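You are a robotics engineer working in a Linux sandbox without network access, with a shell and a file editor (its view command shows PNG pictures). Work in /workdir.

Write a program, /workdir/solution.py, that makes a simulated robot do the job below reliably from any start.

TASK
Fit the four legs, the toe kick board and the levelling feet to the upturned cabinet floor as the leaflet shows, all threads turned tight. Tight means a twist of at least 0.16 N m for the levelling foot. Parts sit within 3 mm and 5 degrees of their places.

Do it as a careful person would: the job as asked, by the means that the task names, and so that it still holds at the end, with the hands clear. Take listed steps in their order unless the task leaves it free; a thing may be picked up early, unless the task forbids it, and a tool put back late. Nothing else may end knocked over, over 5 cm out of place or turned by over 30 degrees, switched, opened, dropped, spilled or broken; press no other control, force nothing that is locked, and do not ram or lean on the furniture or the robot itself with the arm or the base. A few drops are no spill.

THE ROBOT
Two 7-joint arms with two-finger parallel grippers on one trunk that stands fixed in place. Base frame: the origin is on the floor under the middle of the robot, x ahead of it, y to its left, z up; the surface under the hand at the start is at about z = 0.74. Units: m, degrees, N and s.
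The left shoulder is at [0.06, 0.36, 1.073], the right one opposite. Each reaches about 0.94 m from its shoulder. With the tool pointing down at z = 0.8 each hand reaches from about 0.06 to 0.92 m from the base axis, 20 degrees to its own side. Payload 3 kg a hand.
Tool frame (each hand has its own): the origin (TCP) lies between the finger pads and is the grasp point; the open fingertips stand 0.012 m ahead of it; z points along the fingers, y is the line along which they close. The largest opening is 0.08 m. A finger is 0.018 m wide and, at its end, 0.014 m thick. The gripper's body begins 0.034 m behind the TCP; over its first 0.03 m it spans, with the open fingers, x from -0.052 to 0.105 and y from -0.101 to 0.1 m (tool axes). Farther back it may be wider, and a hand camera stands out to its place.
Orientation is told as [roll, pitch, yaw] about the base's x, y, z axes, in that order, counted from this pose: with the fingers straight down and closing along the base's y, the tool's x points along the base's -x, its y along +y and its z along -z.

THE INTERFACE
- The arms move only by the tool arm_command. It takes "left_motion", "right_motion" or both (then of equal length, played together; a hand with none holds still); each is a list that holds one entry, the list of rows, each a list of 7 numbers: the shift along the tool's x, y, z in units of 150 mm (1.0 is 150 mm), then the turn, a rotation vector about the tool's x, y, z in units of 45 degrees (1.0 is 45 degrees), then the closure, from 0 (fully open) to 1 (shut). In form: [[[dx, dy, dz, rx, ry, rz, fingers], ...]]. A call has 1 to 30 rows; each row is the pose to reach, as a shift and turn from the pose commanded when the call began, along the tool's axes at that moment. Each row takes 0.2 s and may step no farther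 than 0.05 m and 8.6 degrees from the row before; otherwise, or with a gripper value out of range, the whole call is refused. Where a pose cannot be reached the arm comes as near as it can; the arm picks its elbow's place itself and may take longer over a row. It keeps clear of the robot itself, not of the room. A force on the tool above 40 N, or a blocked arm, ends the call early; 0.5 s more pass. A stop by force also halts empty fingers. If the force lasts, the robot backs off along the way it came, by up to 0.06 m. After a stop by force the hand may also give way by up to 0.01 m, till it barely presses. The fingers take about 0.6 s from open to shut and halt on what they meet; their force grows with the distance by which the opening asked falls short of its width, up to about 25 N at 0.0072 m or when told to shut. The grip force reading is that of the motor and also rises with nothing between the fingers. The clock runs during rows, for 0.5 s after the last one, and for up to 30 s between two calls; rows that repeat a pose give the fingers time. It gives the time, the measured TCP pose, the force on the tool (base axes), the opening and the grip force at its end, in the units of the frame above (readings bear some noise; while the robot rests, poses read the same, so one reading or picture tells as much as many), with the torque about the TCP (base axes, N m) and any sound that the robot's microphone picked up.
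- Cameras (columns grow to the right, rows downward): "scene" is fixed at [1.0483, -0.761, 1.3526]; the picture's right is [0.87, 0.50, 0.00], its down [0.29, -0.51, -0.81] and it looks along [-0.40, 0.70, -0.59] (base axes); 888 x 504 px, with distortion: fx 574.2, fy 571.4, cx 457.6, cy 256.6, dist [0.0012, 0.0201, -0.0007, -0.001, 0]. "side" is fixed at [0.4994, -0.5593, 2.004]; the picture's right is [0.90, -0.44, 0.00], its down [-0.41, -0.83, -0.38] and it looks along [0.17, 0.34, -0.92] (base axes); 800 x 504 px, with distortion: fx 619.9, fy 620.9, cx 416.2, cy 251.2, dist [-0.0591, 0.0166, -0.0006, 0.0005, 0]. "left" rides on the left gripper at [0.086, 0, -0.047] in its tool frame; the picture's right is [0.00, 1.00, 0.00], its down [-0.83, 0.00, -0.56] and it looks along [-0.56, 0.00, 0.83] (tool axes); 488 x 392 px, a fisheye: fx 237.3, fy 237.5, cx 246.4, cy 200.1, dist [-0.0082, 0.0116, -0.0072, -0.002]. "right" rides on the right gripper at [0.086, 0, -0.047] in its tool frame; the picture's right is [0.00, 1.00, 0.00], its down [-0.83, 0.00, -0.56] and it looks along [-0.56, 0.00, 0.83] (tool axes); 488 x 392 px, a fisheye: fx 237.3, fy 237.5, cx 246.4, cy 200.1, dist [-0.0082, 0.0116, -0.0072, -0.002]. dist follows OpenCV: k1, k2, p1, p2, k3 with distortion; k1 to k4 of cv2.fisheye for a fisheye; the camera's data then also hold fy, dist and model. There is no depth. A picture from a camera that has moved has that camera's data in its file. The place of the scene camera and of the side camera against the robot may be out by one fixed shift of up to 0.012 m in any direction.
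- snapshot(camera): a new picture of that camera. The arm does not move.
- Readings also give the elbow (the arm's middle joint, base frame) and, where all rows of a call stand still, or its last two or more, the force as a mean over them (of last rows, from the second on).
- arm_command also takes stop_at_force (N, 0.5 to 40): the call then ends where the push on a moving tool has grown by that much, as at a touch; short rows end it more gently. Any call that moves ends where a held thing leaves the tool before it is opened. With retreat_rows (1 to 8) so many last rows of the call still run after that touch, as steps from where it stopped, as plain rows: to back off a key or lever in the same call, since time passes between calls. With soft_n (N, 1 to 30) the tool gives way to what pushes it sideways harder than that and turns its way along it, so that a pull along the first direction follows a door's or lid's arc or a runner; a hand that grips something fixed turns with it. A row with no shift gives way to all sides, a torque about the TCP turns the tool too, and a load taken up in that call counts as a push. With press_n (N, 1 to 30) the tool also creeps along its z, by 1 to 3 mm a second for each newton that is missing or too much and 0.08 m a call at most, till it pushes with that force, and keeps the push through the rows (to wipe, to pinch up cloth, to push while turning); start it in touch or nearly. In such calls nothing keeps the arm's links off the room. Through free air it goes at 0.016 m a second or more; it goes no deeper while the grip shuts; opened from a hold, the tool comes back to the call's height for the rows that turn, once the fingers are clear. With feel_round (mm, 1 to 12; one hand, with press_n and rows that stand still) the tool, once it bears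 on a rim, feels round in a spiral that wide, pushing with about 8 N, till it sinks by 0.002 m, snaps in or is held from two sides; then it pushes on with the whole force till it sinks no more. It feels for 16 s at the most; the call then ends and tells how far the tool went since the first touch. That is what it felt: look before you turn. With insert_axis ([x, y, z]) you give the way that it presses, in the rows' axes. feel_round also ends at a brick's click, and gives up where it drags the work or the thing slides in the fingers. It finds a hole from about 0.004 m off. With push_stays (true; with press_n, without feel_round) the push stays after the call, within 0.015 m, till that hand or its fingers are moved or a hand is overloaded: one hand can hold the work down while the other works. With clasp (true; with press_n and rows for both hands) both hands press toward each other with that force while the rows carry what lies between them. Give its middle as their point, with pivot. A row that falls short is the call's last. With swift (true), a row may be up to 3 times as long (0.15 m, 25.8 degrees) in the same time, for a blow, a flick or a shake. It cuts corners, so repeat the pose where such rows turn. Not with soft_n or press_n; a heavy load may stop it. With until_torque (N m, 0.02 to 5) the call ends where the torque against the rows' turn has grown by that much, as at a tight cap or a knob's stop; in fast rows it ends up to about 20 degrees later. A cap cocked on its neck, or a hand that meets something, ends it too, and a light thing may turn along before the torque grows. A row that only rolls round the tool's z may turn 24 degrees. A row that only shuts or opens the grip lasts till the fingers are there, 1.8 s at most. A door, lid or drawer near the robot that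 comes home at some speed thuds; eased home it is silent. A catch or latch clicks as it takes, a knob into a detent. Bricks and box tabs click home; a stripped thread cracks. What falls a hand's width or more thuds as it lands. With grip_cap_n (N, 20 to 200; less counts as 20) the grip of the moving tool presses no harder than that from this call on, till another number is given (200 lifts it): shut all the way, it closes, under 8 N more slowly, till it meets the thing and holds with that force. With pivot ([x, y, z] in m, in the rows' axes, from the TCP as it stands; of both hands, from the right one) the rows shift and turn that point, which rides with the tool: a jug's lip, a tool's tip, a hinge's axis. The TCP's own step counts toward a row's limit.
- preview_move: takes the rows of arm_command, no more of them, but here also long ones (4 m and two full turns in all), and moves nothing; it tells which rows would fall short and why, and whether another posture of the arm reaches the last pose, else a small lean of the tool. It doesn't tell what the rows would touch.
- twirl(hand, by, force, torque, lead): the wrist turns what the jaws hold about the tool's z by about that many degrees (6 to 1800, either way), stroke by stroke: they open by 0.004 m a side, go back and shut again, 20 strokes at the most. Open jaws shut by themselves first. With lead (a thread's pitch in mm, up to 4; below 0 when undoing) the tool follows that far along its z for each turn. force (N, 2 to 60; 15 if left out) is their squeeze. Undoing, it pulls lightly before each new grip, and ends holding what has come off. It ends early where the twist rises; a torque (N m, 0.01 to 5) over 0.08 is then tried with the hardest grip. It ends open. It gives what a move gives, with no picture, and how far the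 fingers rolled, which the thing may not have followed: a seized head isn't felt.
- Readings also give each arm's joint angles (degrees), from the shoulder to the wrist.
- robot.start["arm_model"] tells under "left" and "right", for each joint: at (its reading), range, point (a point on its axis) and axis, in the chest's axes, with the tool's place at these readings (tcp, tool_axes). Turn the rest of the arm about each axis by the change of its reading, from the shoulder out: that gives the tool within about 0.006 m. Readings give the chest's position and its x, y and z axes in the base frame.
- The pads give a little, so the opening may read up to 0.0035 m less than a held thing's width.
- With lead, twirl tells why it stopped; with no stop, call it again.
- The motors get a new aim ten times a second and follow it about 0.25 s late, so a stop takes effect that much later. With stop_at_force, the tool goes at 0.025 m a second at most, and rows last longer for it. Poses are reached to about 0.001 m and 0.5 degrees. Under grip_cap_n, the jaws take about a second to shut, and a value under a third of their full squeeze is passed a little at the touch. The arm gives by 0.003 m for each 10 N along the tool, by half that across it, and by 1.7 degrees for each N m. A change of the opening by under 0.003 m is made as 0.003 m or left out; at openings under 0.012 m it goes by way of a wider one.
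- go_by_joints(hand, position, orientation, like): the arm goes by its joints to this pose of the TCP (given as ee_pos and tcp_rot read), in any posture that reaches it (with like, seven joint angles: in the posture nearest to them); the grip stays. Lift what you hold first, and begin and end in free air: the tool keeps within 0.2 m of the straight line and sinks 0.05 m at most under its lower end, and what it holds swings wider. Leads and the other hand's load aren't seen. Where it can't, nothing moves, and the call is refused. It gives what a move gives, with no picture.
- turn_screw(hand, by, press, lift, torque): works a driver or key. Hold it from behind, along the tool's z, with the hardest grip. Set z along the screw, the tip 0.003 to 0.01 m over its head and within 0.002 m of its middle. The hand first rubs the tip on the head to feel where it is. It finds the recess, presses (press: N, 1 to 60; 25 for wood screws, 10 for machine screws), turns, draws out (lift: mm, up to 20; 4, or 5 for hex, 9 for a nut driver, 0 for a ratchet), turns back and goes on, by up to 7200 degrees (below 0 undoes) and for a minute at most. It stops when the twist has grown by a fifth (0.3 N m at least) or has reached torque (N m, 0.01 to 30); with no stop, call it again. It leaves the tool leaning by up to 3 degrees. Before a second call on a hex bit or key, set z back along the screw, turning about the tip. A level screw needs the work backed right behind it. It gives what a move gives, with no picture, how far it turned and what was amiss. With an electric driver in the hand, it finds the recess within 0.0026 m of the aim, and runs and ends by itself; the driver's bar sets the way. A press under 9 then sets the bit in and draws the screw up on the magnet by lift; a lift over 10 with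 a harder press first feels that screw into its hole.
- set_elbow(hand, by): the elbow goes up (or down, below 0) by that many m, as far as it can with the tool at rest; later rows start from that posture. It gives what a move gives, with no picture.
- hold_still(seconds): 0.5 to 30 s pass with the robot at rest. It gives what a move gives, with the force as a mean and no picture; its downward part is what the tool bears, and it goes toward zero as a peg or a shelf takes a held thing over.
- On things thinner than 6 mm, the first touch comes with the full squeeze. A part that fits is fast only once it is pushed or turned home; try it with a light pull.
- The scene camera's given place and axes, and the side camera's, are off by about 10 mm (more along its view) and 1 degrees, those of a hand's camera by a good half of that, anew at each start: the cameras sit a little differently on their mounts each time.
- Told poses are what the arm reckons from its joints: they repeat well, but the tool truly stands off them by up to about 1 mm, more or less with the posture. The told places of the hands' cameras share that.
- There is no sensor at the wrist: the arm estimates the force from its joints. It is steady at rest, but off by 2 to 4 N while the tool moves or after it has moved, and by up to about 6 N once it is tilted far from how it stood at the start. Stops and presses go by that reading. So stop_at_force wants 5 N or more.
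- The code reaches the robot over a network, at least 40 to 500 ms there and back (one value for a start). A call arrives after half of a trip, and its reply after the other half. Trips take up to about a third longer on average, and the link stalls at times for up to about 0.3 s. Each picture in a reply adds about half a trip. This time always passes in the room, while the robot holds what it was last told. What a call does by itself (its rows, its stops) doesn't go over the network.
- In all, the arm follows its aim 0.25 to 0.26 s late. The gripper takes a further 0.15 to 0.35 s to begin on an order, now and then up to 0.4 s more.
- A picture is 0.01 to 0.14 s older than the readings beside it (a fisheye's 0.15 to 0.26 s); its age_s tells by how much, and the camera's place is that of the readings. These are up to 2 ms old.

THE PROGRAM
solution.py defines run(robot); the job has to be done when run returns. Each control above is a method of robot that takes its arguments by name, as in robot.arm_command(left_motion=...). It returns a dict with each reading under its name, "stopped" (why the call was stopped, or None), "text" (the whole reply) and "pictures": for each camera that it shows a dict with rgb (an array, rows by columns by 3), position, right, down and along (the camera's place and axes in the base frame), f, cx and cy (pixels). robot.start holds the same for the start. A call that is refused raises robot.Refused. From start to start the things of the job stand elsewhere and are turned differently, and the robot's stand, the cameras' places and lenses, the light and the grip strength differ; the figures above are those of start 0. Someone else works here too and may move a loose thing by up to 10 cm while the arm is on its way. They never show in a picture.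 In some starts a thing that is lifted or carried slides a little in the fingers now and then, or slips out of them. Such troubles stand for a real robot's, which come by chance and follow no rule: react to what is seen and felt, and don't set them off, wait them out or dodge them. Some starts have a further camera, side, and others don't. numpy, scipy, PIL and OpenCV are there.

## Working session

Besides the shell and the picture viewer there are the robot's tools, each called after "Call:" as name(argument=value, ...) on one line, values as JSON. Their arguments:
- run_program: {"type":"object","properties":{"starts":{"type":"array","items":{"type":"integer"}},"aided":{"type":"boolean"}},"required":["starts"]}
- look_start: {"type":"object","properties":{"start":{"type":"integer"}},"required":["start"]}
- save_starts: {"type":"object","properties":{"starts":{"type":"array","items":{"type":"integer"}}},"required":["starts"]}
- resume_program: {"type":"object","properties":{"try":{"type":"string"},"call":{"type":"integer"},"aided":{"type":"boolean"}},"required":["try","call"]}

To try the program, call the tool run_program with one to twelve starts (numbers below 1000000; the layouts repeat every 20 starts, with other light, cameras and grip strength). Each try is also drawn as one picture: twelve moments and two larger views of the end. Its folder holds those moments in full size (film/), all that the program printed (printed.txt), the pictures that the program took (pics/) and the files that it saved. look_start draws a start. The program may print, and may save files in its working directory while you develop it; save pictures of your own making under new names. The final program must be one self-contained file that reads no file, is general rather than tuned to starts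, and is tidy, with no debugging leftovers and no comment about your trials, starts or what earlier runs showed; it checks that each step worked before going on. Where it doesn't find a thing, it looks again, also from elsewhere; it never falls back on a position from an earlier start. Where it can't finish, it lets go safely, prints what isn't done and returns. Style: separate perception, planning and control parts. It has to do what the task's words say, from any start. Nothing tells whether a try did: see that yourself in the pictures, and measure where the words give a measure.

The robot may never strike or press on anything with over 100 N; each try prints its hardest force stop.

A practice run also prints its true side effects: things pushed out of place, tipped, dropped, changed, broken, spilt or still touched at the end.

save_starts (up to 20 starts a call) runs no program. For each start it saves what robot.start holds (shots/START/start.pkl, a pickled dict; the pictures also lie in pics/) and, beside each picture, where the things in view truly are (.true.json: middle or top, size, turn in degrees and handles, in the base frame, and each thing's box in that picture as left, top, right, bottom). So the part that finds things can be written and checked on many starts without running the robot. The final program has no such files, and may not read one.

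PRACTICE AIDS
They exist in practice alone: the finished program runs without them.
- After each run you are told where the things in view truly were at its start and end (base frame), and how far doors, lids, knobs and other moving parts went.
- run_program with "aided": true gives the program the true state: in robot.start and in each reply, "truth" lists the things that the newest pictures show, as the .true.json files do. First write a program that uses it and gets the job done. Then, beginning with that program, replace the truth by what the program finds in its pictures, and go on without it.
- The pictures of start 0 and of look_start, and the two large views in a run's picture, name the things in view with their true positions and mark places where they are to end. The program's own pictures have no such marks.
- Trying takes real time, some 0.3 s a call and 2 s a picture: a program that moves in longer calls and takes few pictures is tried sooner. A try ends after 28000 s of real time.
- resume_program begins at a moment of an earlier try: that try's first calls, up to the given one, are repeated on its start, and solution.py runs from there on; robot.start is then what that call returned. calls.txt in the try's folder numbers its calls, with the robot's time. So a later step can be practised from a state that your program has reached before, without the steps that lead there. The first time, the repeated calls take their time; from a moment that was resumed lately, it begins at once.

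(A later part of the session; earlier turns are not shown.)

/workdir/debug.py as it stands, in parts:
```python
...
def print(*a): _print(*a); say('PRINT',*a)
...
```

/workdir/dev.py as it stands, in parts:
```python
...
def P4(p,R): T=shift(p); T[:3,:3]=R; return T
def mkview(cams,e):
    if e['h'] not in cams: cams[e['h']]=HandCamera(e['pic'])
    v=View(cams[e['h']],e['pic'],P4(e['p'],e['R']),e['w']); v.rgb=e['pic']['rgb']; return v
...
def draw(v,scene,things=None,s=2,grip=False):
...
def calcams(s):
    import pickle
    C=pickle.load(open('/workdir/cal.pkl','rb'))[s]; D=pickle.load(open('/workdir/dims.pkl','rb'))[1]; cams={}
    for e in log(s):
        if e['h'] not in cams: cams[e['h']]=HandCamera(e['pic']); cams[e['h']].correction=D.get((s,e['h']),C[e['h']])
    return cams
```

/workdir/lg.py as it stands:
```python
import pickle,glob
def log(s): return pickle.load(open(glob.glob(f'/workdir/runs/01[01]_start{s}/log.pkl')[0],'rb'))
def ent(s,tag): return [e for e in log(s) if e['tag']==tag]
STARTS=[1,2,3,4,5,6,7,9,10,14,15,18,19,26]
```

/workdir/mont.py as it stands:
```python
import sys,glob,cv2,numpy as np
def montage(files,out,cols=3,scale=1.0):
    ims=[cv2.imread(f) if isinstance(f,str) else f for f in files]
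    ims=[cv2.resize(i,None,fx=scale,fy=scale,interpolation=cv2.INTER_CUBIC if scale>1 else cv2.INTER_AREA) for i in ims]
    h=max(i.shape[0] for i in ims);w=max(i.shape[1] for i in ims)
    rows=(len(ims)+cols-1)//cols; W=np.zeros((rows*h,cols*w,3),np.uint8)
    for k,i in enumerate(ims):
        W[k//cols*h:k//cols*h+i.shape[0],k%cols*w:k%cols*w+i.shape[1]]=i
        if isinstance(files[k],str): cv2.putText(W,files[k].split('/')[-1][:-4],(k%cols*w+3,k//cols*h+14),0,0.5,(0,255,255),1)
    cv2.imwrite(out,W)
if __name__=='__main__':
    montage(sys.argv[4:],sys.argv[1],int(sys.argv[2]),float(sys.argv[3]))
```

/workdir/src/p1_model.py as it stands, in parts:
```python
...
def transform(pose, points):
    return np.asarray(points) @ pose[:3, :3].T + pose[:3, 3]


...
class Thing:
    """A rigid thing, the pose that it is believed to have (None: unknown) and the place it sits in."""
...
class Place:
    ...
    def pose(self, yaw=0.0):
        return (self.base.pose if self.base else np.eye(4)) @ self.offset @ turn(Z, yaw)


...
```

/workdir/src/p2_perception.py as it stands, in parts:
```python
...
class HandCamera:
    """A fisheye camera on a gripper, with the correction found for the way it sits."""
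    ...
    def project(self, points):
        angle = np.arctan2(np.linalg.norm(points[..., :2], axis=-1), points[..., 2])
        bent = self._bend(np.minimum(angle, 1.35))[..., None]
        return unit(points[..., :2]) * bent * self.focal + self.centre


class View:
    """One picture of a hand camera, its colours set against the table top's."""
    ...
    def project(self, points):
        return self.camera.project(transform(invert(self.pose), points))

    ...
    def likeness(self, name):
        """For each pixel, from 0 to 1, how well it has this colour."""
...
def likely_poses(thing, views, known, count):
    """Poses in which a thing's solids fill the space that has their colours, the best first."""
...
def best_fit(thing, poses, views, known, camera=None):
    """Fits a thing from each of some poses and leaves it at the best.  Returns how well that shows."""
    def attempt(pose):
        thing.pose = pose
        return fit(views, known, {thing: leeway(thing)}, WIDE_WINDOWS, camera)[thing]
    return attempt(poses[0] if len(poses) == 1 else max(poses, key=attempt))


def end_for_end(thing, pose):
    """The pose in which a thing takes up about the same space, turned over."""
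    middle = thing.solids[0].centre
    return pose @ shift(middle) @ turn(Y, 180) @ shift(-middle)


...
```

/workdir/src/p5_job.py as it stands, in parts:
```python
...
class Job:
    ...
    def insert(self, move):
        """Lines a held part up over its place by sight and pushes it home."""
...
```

```bash
cd /workdir && cut -c1-220 runs/013_start3/out.txt
```

```text
  18.1   v3 search floor True q0.99/6 [ 763.4 -151.3  760.6] err[-0.6  1.7  0.6] y-102.5/-103 t0.1/0 [-1.6 -6.3  3.2]
  44.2   v7 search floor True q0.99/6 [ 765.8 -152.   759.6] err[ 1.8  1.  -0.4] y-102.4/-103 t0.1/0 [ 0.1  0.7 -0.5]
  44.2   v7 search rack True q0.92/6 [760.2 100.9 769.7] y0.2 t0.1 
  44.2   v7 search board True q0.88/11 [ 760.  -470.6  793.9] err[-0.   2.4 -0.1] y-180.0/180 t0.1/0 
  44.2   v7 refit leg True q0.84/1 [654.7 136.2 798.6] err[-0.3  1.2  0.6] y0.2/-90 t0.8/0
  44.2   v7 refit leg True q0.86/1 [725.3 135.9 798.2] err[0.3 0.9 0.2] y0.2/-90 t0.2/0
  44.2   v7 refit leg True q0.90/1 [794.8 136.1 798.8] err[-0.2  1.1  0.8] y0.2/-90 t0.2/0
  44.2   v7 refit leg True q0.93/1 [865.4 137.1 798.4] err[0.4 2.1 0.4] y0.2/-90 t0.4/0
  44.2   v7 refit foot True q0.85/1 [655.4  65.1 763.9] err[ 0.4  0.1 -1.1] y0.2/-90 t1.1/0
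  44.2   v7 refit foot True q0.90/1 [725.3  65.6 763.8] err[ 0.3  0.6 -1.2] y0.2/-90 t0.8/0
  44.2   v7 refit foot True q0.92/1 [794.7  65.7 764.4] err[-0.3  0.7 -0.6] y0.2/-90 t0.7/0
  44.2   v7 refit foot True q0.94/1 [864.7  66.4 764.4] err[-0.3  1.4 -0.6] y0.2/-90 t0.1/0
  44.2   v7 refit holder True q0.80/1 [ 760.4 -498.6  739.9] y179.9 t0.0
  69.7 MOVE call 22 floor right cost 0.26 [ 670.  -238.5  777.4] tilt 0 roll -69 -> [ 615.8 -302.   777.6] tilt 0 roll -51 table
  73.5   v8 refit floor True q0.96/1 [ 763.  -151.   761.1] err[-1.   2.   1.1] y-102.4/-103 t0.1/0
  78.3     26 arm_command {'stop_at_force': 10} [0.6677, -0.2376, 0.7788] F [0.9, 0.0, 2.3] w 0.0601 []
  84.9     28 arm_command {'stop_at_force': 25} [0.6162, -0.3021, 0.7771] F [1.7, -0.4, 0.2] w 0.037 []
  88.8   v9 refit floor True q0.97/1 [ 693.9 -196.8  760.9] err[-1.1  2.2  0.9] y-90.8/-91 t0.1/0
  88.8 MOVE call 32 leg right cost 0.02 [654.9 136.1 818.6] tilt 1 roll -54 -> [ 617.5 -300.8  828.7] tilt 0 roll -22 floor
  93.7   v10 refit rack True q0.98/1 [759.5 101.8 770.1] y0.0 t0.0
  93.7   v10 refit leg True q0.91/1 [654.2 136.8 798.5] err[-0.8  1.8  0.5] y-0.0/-90 t0.1/0
  98.4     36 arm_command {'stop_at_force': 10} [0.6544, 0.1371, 0.8186] F [-0.3, -0.5, 3.1] w 0.057 []
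 101.9   v11 held leg True q0.95/1 [653.7 138.  830.7] err[-0.3  2.   0.7] y0.1/-90 t0.5/1 in tool [ 0.4  1.4 47.8]
 101.9   spigot q0.86/9 [653.7 138.  830.7] err[-0.3  2.   0.7] y-0.8/-90 t0.5/1
 106.9   v12 held leg True q0.95/1 [ 614.6 -300.4  856.2] err[-1.4  1.6  0.2] y-1.4/-90 t0.4/1 in tool [ 0.8  1.6 47.7]
 106.9   v12 refit floor True q0.96/1 [ 693.7 -197.   760.9] err[-1.3  2.   0.9] y-90.8/-91 t0.0/0
 108.8   v13 held leg True q0.96/1 [ 617.9 -300.9  832.2] err[-1.1  2.1  1.2] y0.0/-89 t0.4/0 in tool [ 0.4  1.6 47.4]
 108.8   v13 refit floor True q0.97/1 [ 693.9 -196.7  761.1] err[-1.1  2.3  1.1] y-90.8/-91 t0.0/0
 112.3     45 arm_command {'stop_at_force': 10} [0.6189, -0.3025, 0.8284] F [-2.3, 0.6, 7.7] w 0.0341 []
 115.5   v14 refit floor True q0.97/1 [ 693.9 -197.1  761. ] err[-1.1  1.9  1. ] y-90.8/-91 t0.0/0
 115.5   v14 refit leg True q0.94/1 [ 617.5 -301.1  808.5] err[-0.5  1.9  0.5] y-1.1/-91 t0.1/0
 115.5 MOVE call 49 leg right cost 0.86 [724.8 137.1 818.7] tilt 10 roll -52 -> [ 767.4 -303.1  829. ] tilt 10 roll -18 floor
 120.3   v15 refit rack True q0.98/1 [759.1 101.8 770.3] y0.0 t0.1
 120.3   v15 refit leg True q0.90/1 [724.4 136.8 798.5] err[-0.6  1.8  0.5] y-0.0/-90 t0.3/0
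 125.1     53 arm_command {'stop_at_force': 10} [0.7241, 0.1368, 0.819] F [-0.4, -1.1, 2.3] w 0.0581 []
 128.6   v16 held leg True q0.94/1 [724.1 138.8 830.2] err[0.1 2.8 0.2] y-0.5/-90 t0.5/0 in tool [ 7.7  2.2 47.6]
 128.6   spigot q0.88/9 [724.1 138.8 830.2] err[0.1 2.8 0.2] y-1.4/-90 t0.5/0
 133.6   v17 held leg True q0.67/31 [ 767.8 -303.1  854.7] err[ 0.8  2.9 -1.3] y1.9/-90 t2.7/0 in tool [ 7.6  1.8 49.4]
 133.6   v17 refit floor True q0.97/1 [ 694.5 -196.9  760.3] err[-0.5  2.1  0.3] y-90.7/-91 t0.1/0
 136.1   v18 held leg True q0.71/31 [ 768.2 -302.5  831.5] err[ 1.2  2.5 -0.5] y0.1/-92 t1.4/3 in tool [ 7.2  2.2 49.1]
 136.1   v18 refit floor True q0.96/1 [ 694.3 -197.2  760.5] err[-0.7  1.8  0.5] y-90.7/-91 t0.1/0
 140.0     62 arm_command {'stop_at_force': 10} [0.7667, -0.3053, 0.8316] F [0.3, -0.3, 9.2] w 0.0341 []
 143.4   v19 refit floor True q0.96/1 [ 694.3 -196.9  760.6] err[-0.7  2.1  0.6] y-90.8/-91 t0.0/0
 143.4   v19 refit leg True q0.84/1 [ 768.5 -302.3  808.5] err[-0.5  2.7  0.5] y-0.1/-91 t0.5/0
 147.5 MOVE call 67 leg left cost 0.01 [793.9 136.9 819.4] tilt 0 roll 32 -> [620.7 -90.9 828.7] tilt 0 roll 53 floor
 152.1   v20 refit rack True q0.94/1 [761.6 100.3 769.1] y0.1 t0.1
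 152.1   v20 refit leg True q0.94/1 [796.6 135.1 796.8] err[ 1.6  0.1 -1.2] y0.2/-90 t0.3/0
 156.8     71 arm_command {'stop_at_force': 10} [0.7966, 0.1354, 0.8168] F [1.0, 0.9, -0.7] w 0.0581 []
 160.8   v21 held leg True q0.90/1 [797.4 136.2 828.5] err[ 1.4  0.2 -1.5] y0.7/-90 t1.1/0 in tool [-0.2  0.6 47.9]
 160.8   spigot q0.83/9 [797.4 136.2 828.5] err[ 1.4  0.2 -1.5] y3.4/-90 t1.1/0
 165.0   v22 held leg True q0.95/1 [621.3 -91.9 856.9] err[ 1.3  0.1 -1.1] y-1.7/-94 t0.3/1 in tool [-0.2  0.7 47.5]
 165.0   v22 refit floor True q0.95/1 [ 696.4 -197.7  759.8] err[ 1.4  1.3 -0.2] y-90.8/-91 t0.1/0
 166.9   v23 held leg True q0.94/1 [623.3 -91.6 830.2] err[ 2.3  0.4 -0.8] y-2.4/-93 t0.3/1 in tool [-0.1  0.5 48. ]
 166.9   v23 refit floor True q0.96/1 [ 696.3 -197.7  759.8] err[ 1.3  1.3 -0.2] y-90.8/-91 t0.1/0
 170.3     80 arm_command {'stop_at_force': 10} [0.6222, -0.0922, 0.8273] F [0.1, 0.3, 1.6] w 0.0341 []
 173.4   v24 refit floor True q0.95/1 [ 696.4 -197.4  759.6] err[ 1.4  1.6 -0.4] y-90.7/-91 t0.1/0
 173.4   v24 refit leg True q0.95/1 [623.6 -92.4 806.5] err[ 1.6  0.6 -1.5] y-0.6/-91 t0.4/0
 173.4 MOVE call 84 leg left cost 1.47 [866.  136.6 820.5] tilt 20 roll 46 -> [771.8 -93.2 830.6] tilt 20 roll 65 floor
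 177.5   v25 refit rack True q0.97/1 [761.  100.2 769.2] y0.1 t0.0
 177.5   v25 refit leg True q0.84/1 [866.5 135.1 797. ] err[ 1.5  0.1 -1. ] y0.1/-90 t0.4/0
 182.4     88 arm_command {'stop_at_force': 10} [0.8656, 0.1356, 0.8197] F [-0.1, 0.1, -0.5] w 0.0581 []
 186.3   v26 held leg True q0.80/1 [867.4 134.8 829.4] err[ 2.4 -0.2 -0.6] y1.2/-90 t0.6/0 in tool [15.3  0.1 48.1]
 186.3   spigot q0.89/9 [867.4 134.8 829.4] err[ 2.4 -0.2 -0.6] y2.6/-90 t0.6/0
 189.3     92 arm_command {} [0.7808, -0.0667, 0.8815] F [0.4, -0.7, -0.2] w 0.0 ['stopped in row 10 (left hand): the held thing left the tool; the commanded pose is now the measured one']
 189.3 PRINT Trying again: the leg left the fingers
 214.4   v30 search leg False q0.40/11 [782.7 -67.2 859.1] err[-49.3 -45.2 102.1] y-0.4/-71 t0.3/90 
 235.5   v34 search leg True q0.62/11 [833.5 -16.3 755.1] err[ 1.5  5.7 -1.9] y158.5/-71 t89.5/90 
 235.5 PRINT Not done: a part lies where no hand can take it
 243.4 END cpu 33
```

```bash
cd /workdir && cat >> dev.py <<'E'
import pickle
def runlog(r): return pickle.load(open(glob.glob(f'/workdir/runs/{r}*/log.pkl')[0],'rb'))
KINDS=['floor','rack','holder','board']+['leg']*4+['foot']*4
_CAMS={}
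def rv(L,i):
    e=L[i]; key=(id(L),e['h'])
    if key not in _CAMS: _CAMS[key]=HandCamera(e['pic'])
    c=_CAMS[key]; c.correction=[x for x in L if x['h']==e['h']][-1]['cam']
    v=View(c,e['pic'],P4(e['p'],e['R']),e['w']); v.rgb=e['pic']['rgb']; return v
def rscene(L,i): return [Thing(k,p) for k,p in zip(KINDS,L[i]['poses'])]
def show(L,ids,out='pics/m.png',cols=3,s=1.2,grip=False,nxt=0):
    mont.montage([draw(rv(L,i),[t for t in rscene(L,min(i+nxt,len(L)-1)) if t.pose is not None],s=s,grip=grip) for i in ids],out,cols,1.0)
E
python -c "
from dev import *
L=runlog('013_start3'); show(L,[17,27,28,30,31,34],grip=True)"
```

```text
(no output)
```

View /workdir/pics/m.png

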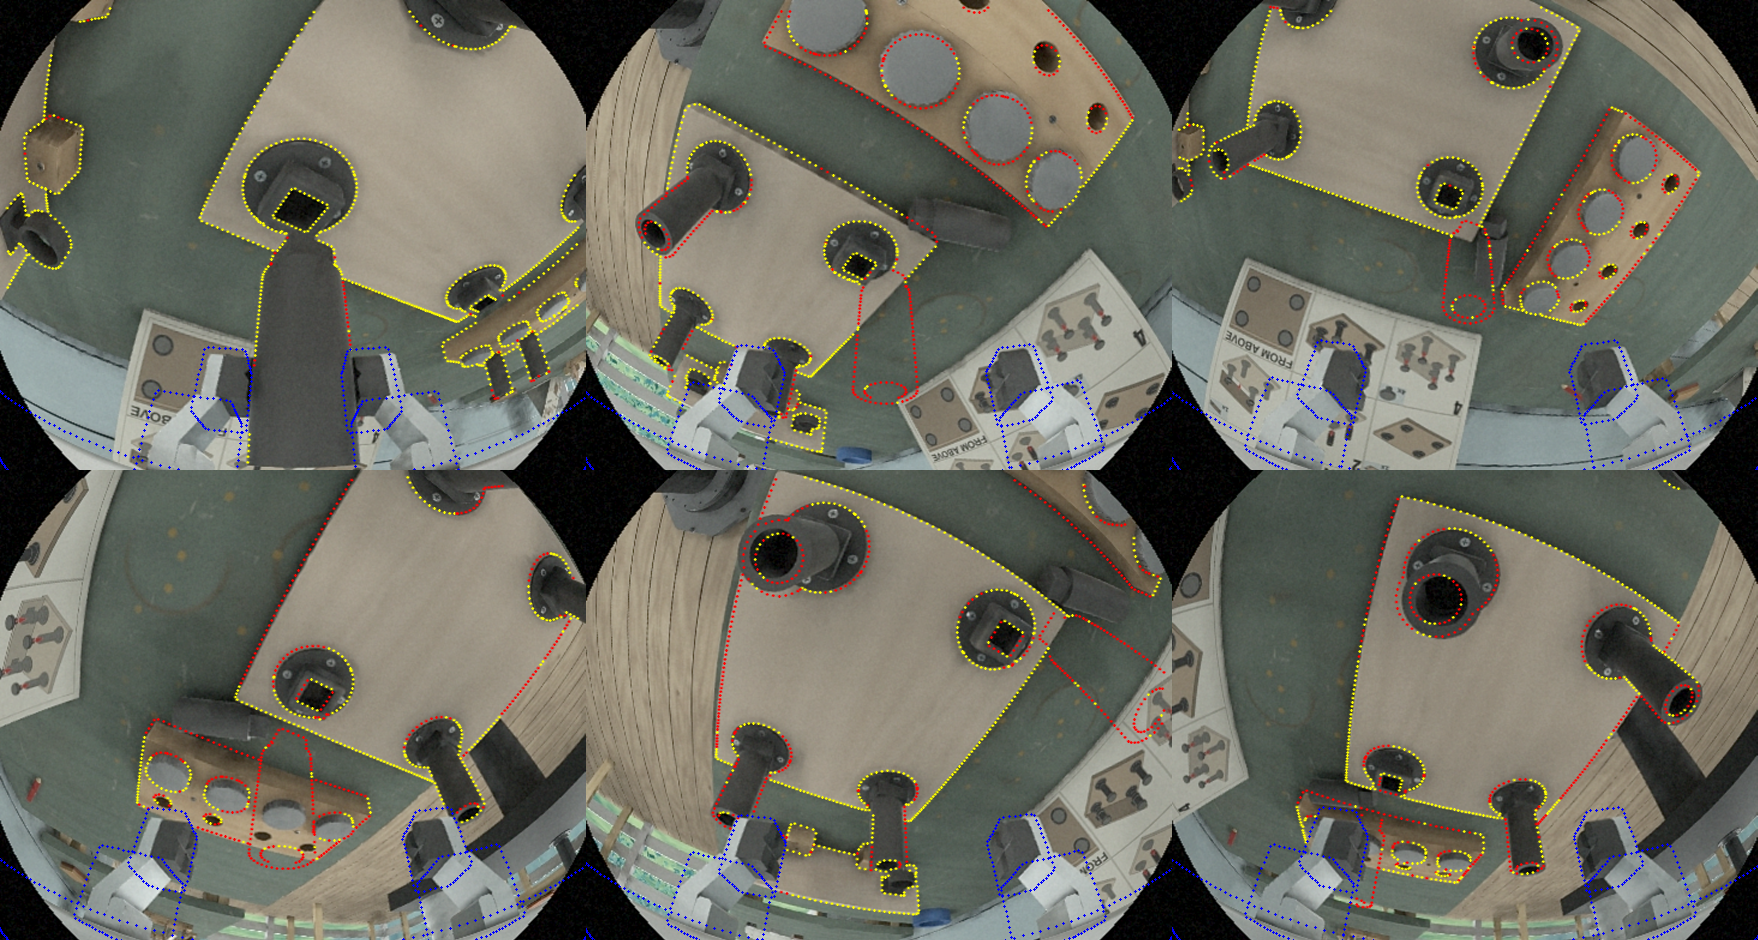

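```bash
cd /workdir && cat > t4.py <<'E'
from dev import *
L=runlog('013_start3'); V=[rv(L,i) for i in range(27,31)]; S=rscene(L,27); leg=S[7]; known=[t for t in S if t is not leg]
c=np.array([.832,-.022,.757])
for v in V:
    u=v.project(c+np.array([[0,0,0],[0,0,.012],[0,.01,0],[0,-.01,0]])).astype(int); print(v.tones[u[:,1],u[:,0]].round(2).tolist(),v.likeness('black')[u[:,1],u[:,0]].round(2))
P=likely_poses(leg,V,known,5)
for p in P+[end_for_end(leg,p) for p in P[:2]]:
    q=best_fit(leg,[p],V,known); print(transform(p,(0,0,.028))*1e3,p[:3,2],'->',round(q,2),transform(leg.pose,(0,0,.028))*1e3,leg.pose[:3,2])
best_fit(leg,P+[end_for_end(leg,p) for p in P],V,known)
ims=[]
for v in V:
    u=v.project(c).astype(int); x,y=np.clip(u-50,0,None); ims.append(draw(v,S,[leg],s=4)[y*4:y*4+400,x*4:x*4+400])
for v in V:
    u=v.project(c).astype(int); x,y=np.clip(u-50,0,None); ims.append(cv2.cvtColor(cv2.resize(np.uint8(240*v.likeness('black')[y:y+100,x:x+100]),None,fx=4,fy=4),cv2.COLOR_GRAY2BGR))
mont.montage(ims,'pics/m.png',4,1)
E
python t4.py
```

```text
[[-0.16, 0.01, -0.1], [-0.21, 0.02, -0.1], [-0.21, 0.04, -0.1], [-0.24, -0.01, -0.12]] [0.06 0.14 0.14 0.18]
[[-0.35, 0.03, -0.08], [-0.37, 0.03, -0.07], [-0.25, 0.03, -0.1], [-0.53, 0.02, -0.1]] [0.64 0.58 0.23 1.  ]
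[[-0.62, -0.0, -0.1], [-0.2, 0.02, -0.08], [-0.35, -0.02, -0.08], [-0.3, 0.04, -0.08]] [0.98 0.1  0.55 0.42]
[[-0.46, -0.01, -0.08], [-0.27, 0.02, -0.09], [-0.27, 0.02, -0.09], [-0.76, 0.02, -0.09]] [0.87 0.31 0.31 0.99]
[ 516.65 -110.95  845.77] [ 0.26 -0.95  0.14] -> 0.35 [ 516.57 -113.71  844.71] [ 0.3  -0.95  0.1 ]
[ 510.27 -132.81  839.73] [-0.75  0.08 -0.66] -> 0.32 [ 513.01 -133.55  836.69] [-0.77  0.1  -0.63]
[ 524.44 -127.6   848.22] [-0.55  0.62 -0.56] -> 0.15 [ 525.65 -122.72  847.02] [-0.59  0.64 -0.48]
[ 491.84 -130.42  822.81] [0.77 0.04 0.63] -> 0.31 [ 493.31 -131.65  819.65] [ 0.74 -0.07  0.67]
[ 502.9  -100.61  838.56] [-0.28 -0.82 -0.5 ] -> 0.09 [ 503.2  -101.99  837.28] [-0.28 -0.82 -0.5 ]
[ 521.11 -127.19  848.14] [-0.26  0.95 -0.14] -> 0.29 [ 523.8  -128.11  846.99] [-0.25  0.97 -0.09]
[ 497.55 -131.38  828.54] [ 0.75 -0.08  0.66] -> 0.38 [ 499.33 -133.31  826.02] [ 0.78 -0.09  0.62]
```

View /workdir/pics/m.png

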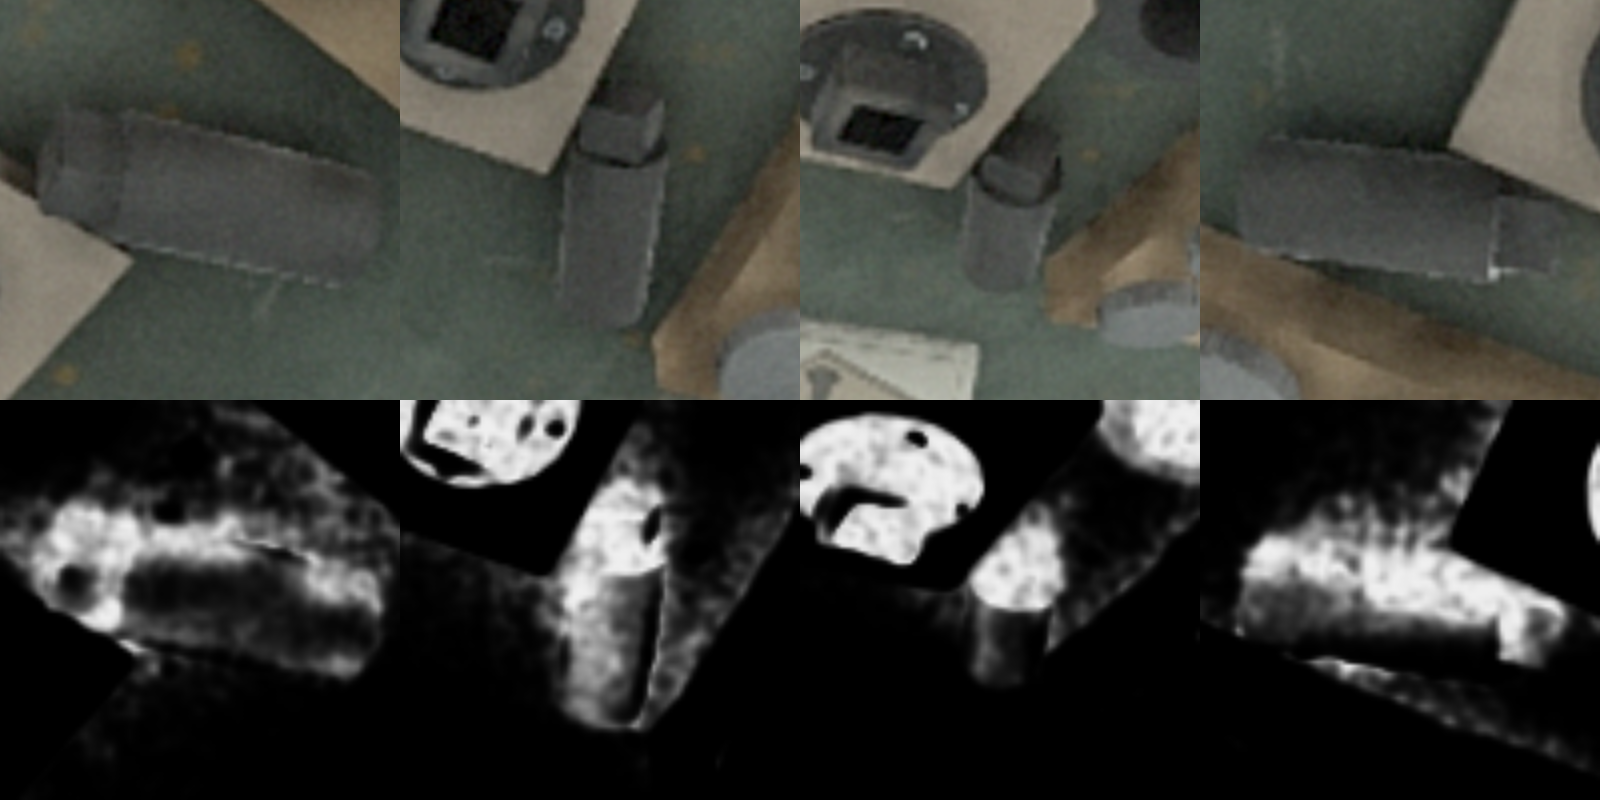

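```bash
cd /workdir
cat > z.py <<'E'
from dev import *
ims=[]
for s,h,i in((3,'right',0),(5,'left',1),(18,'right',1),(10,'left',3)):
    cams=calcams(s); e=[e for e in log(s) if e['h']==h][i]; v=mkview(cams,e); k=5
    im=cv2.resize((255*(v.rgb/255.)**.6).astype('uint8'),None,fx=k,fy=k,interpolation=cv2.INTER_CUBIC)[...,::-1].copy()
    so=v.gripper.solids
    for b in(so[0],so[2]):
        for a in range(3):
            for sg in itertools.product((-1,1),repeat=2):
                u=np.insert(np.tile(sg,(12,1)).astype(float),a,np.linspace(-1,1,12),1)
                for p in v.project(transform(v.gripper.pose,b.centre+u*b.half)): cv2.circle(im,tuple(int(x) for x in (p+.5)*k-.5),1,(0,255,255),-1)
    u=v.project(transform(v.gripper.pose,[[0,-.045,0],[0,.045,0]])).astype(int)
    for x,y in u: ims.append(im[(y-45)*k:(y+40)*k,(x-42)*k:(x+42)*k])
mont.montage(ims,'pics/m.png',4,1.0)
E
python z.py
```

```text
(no output)
```

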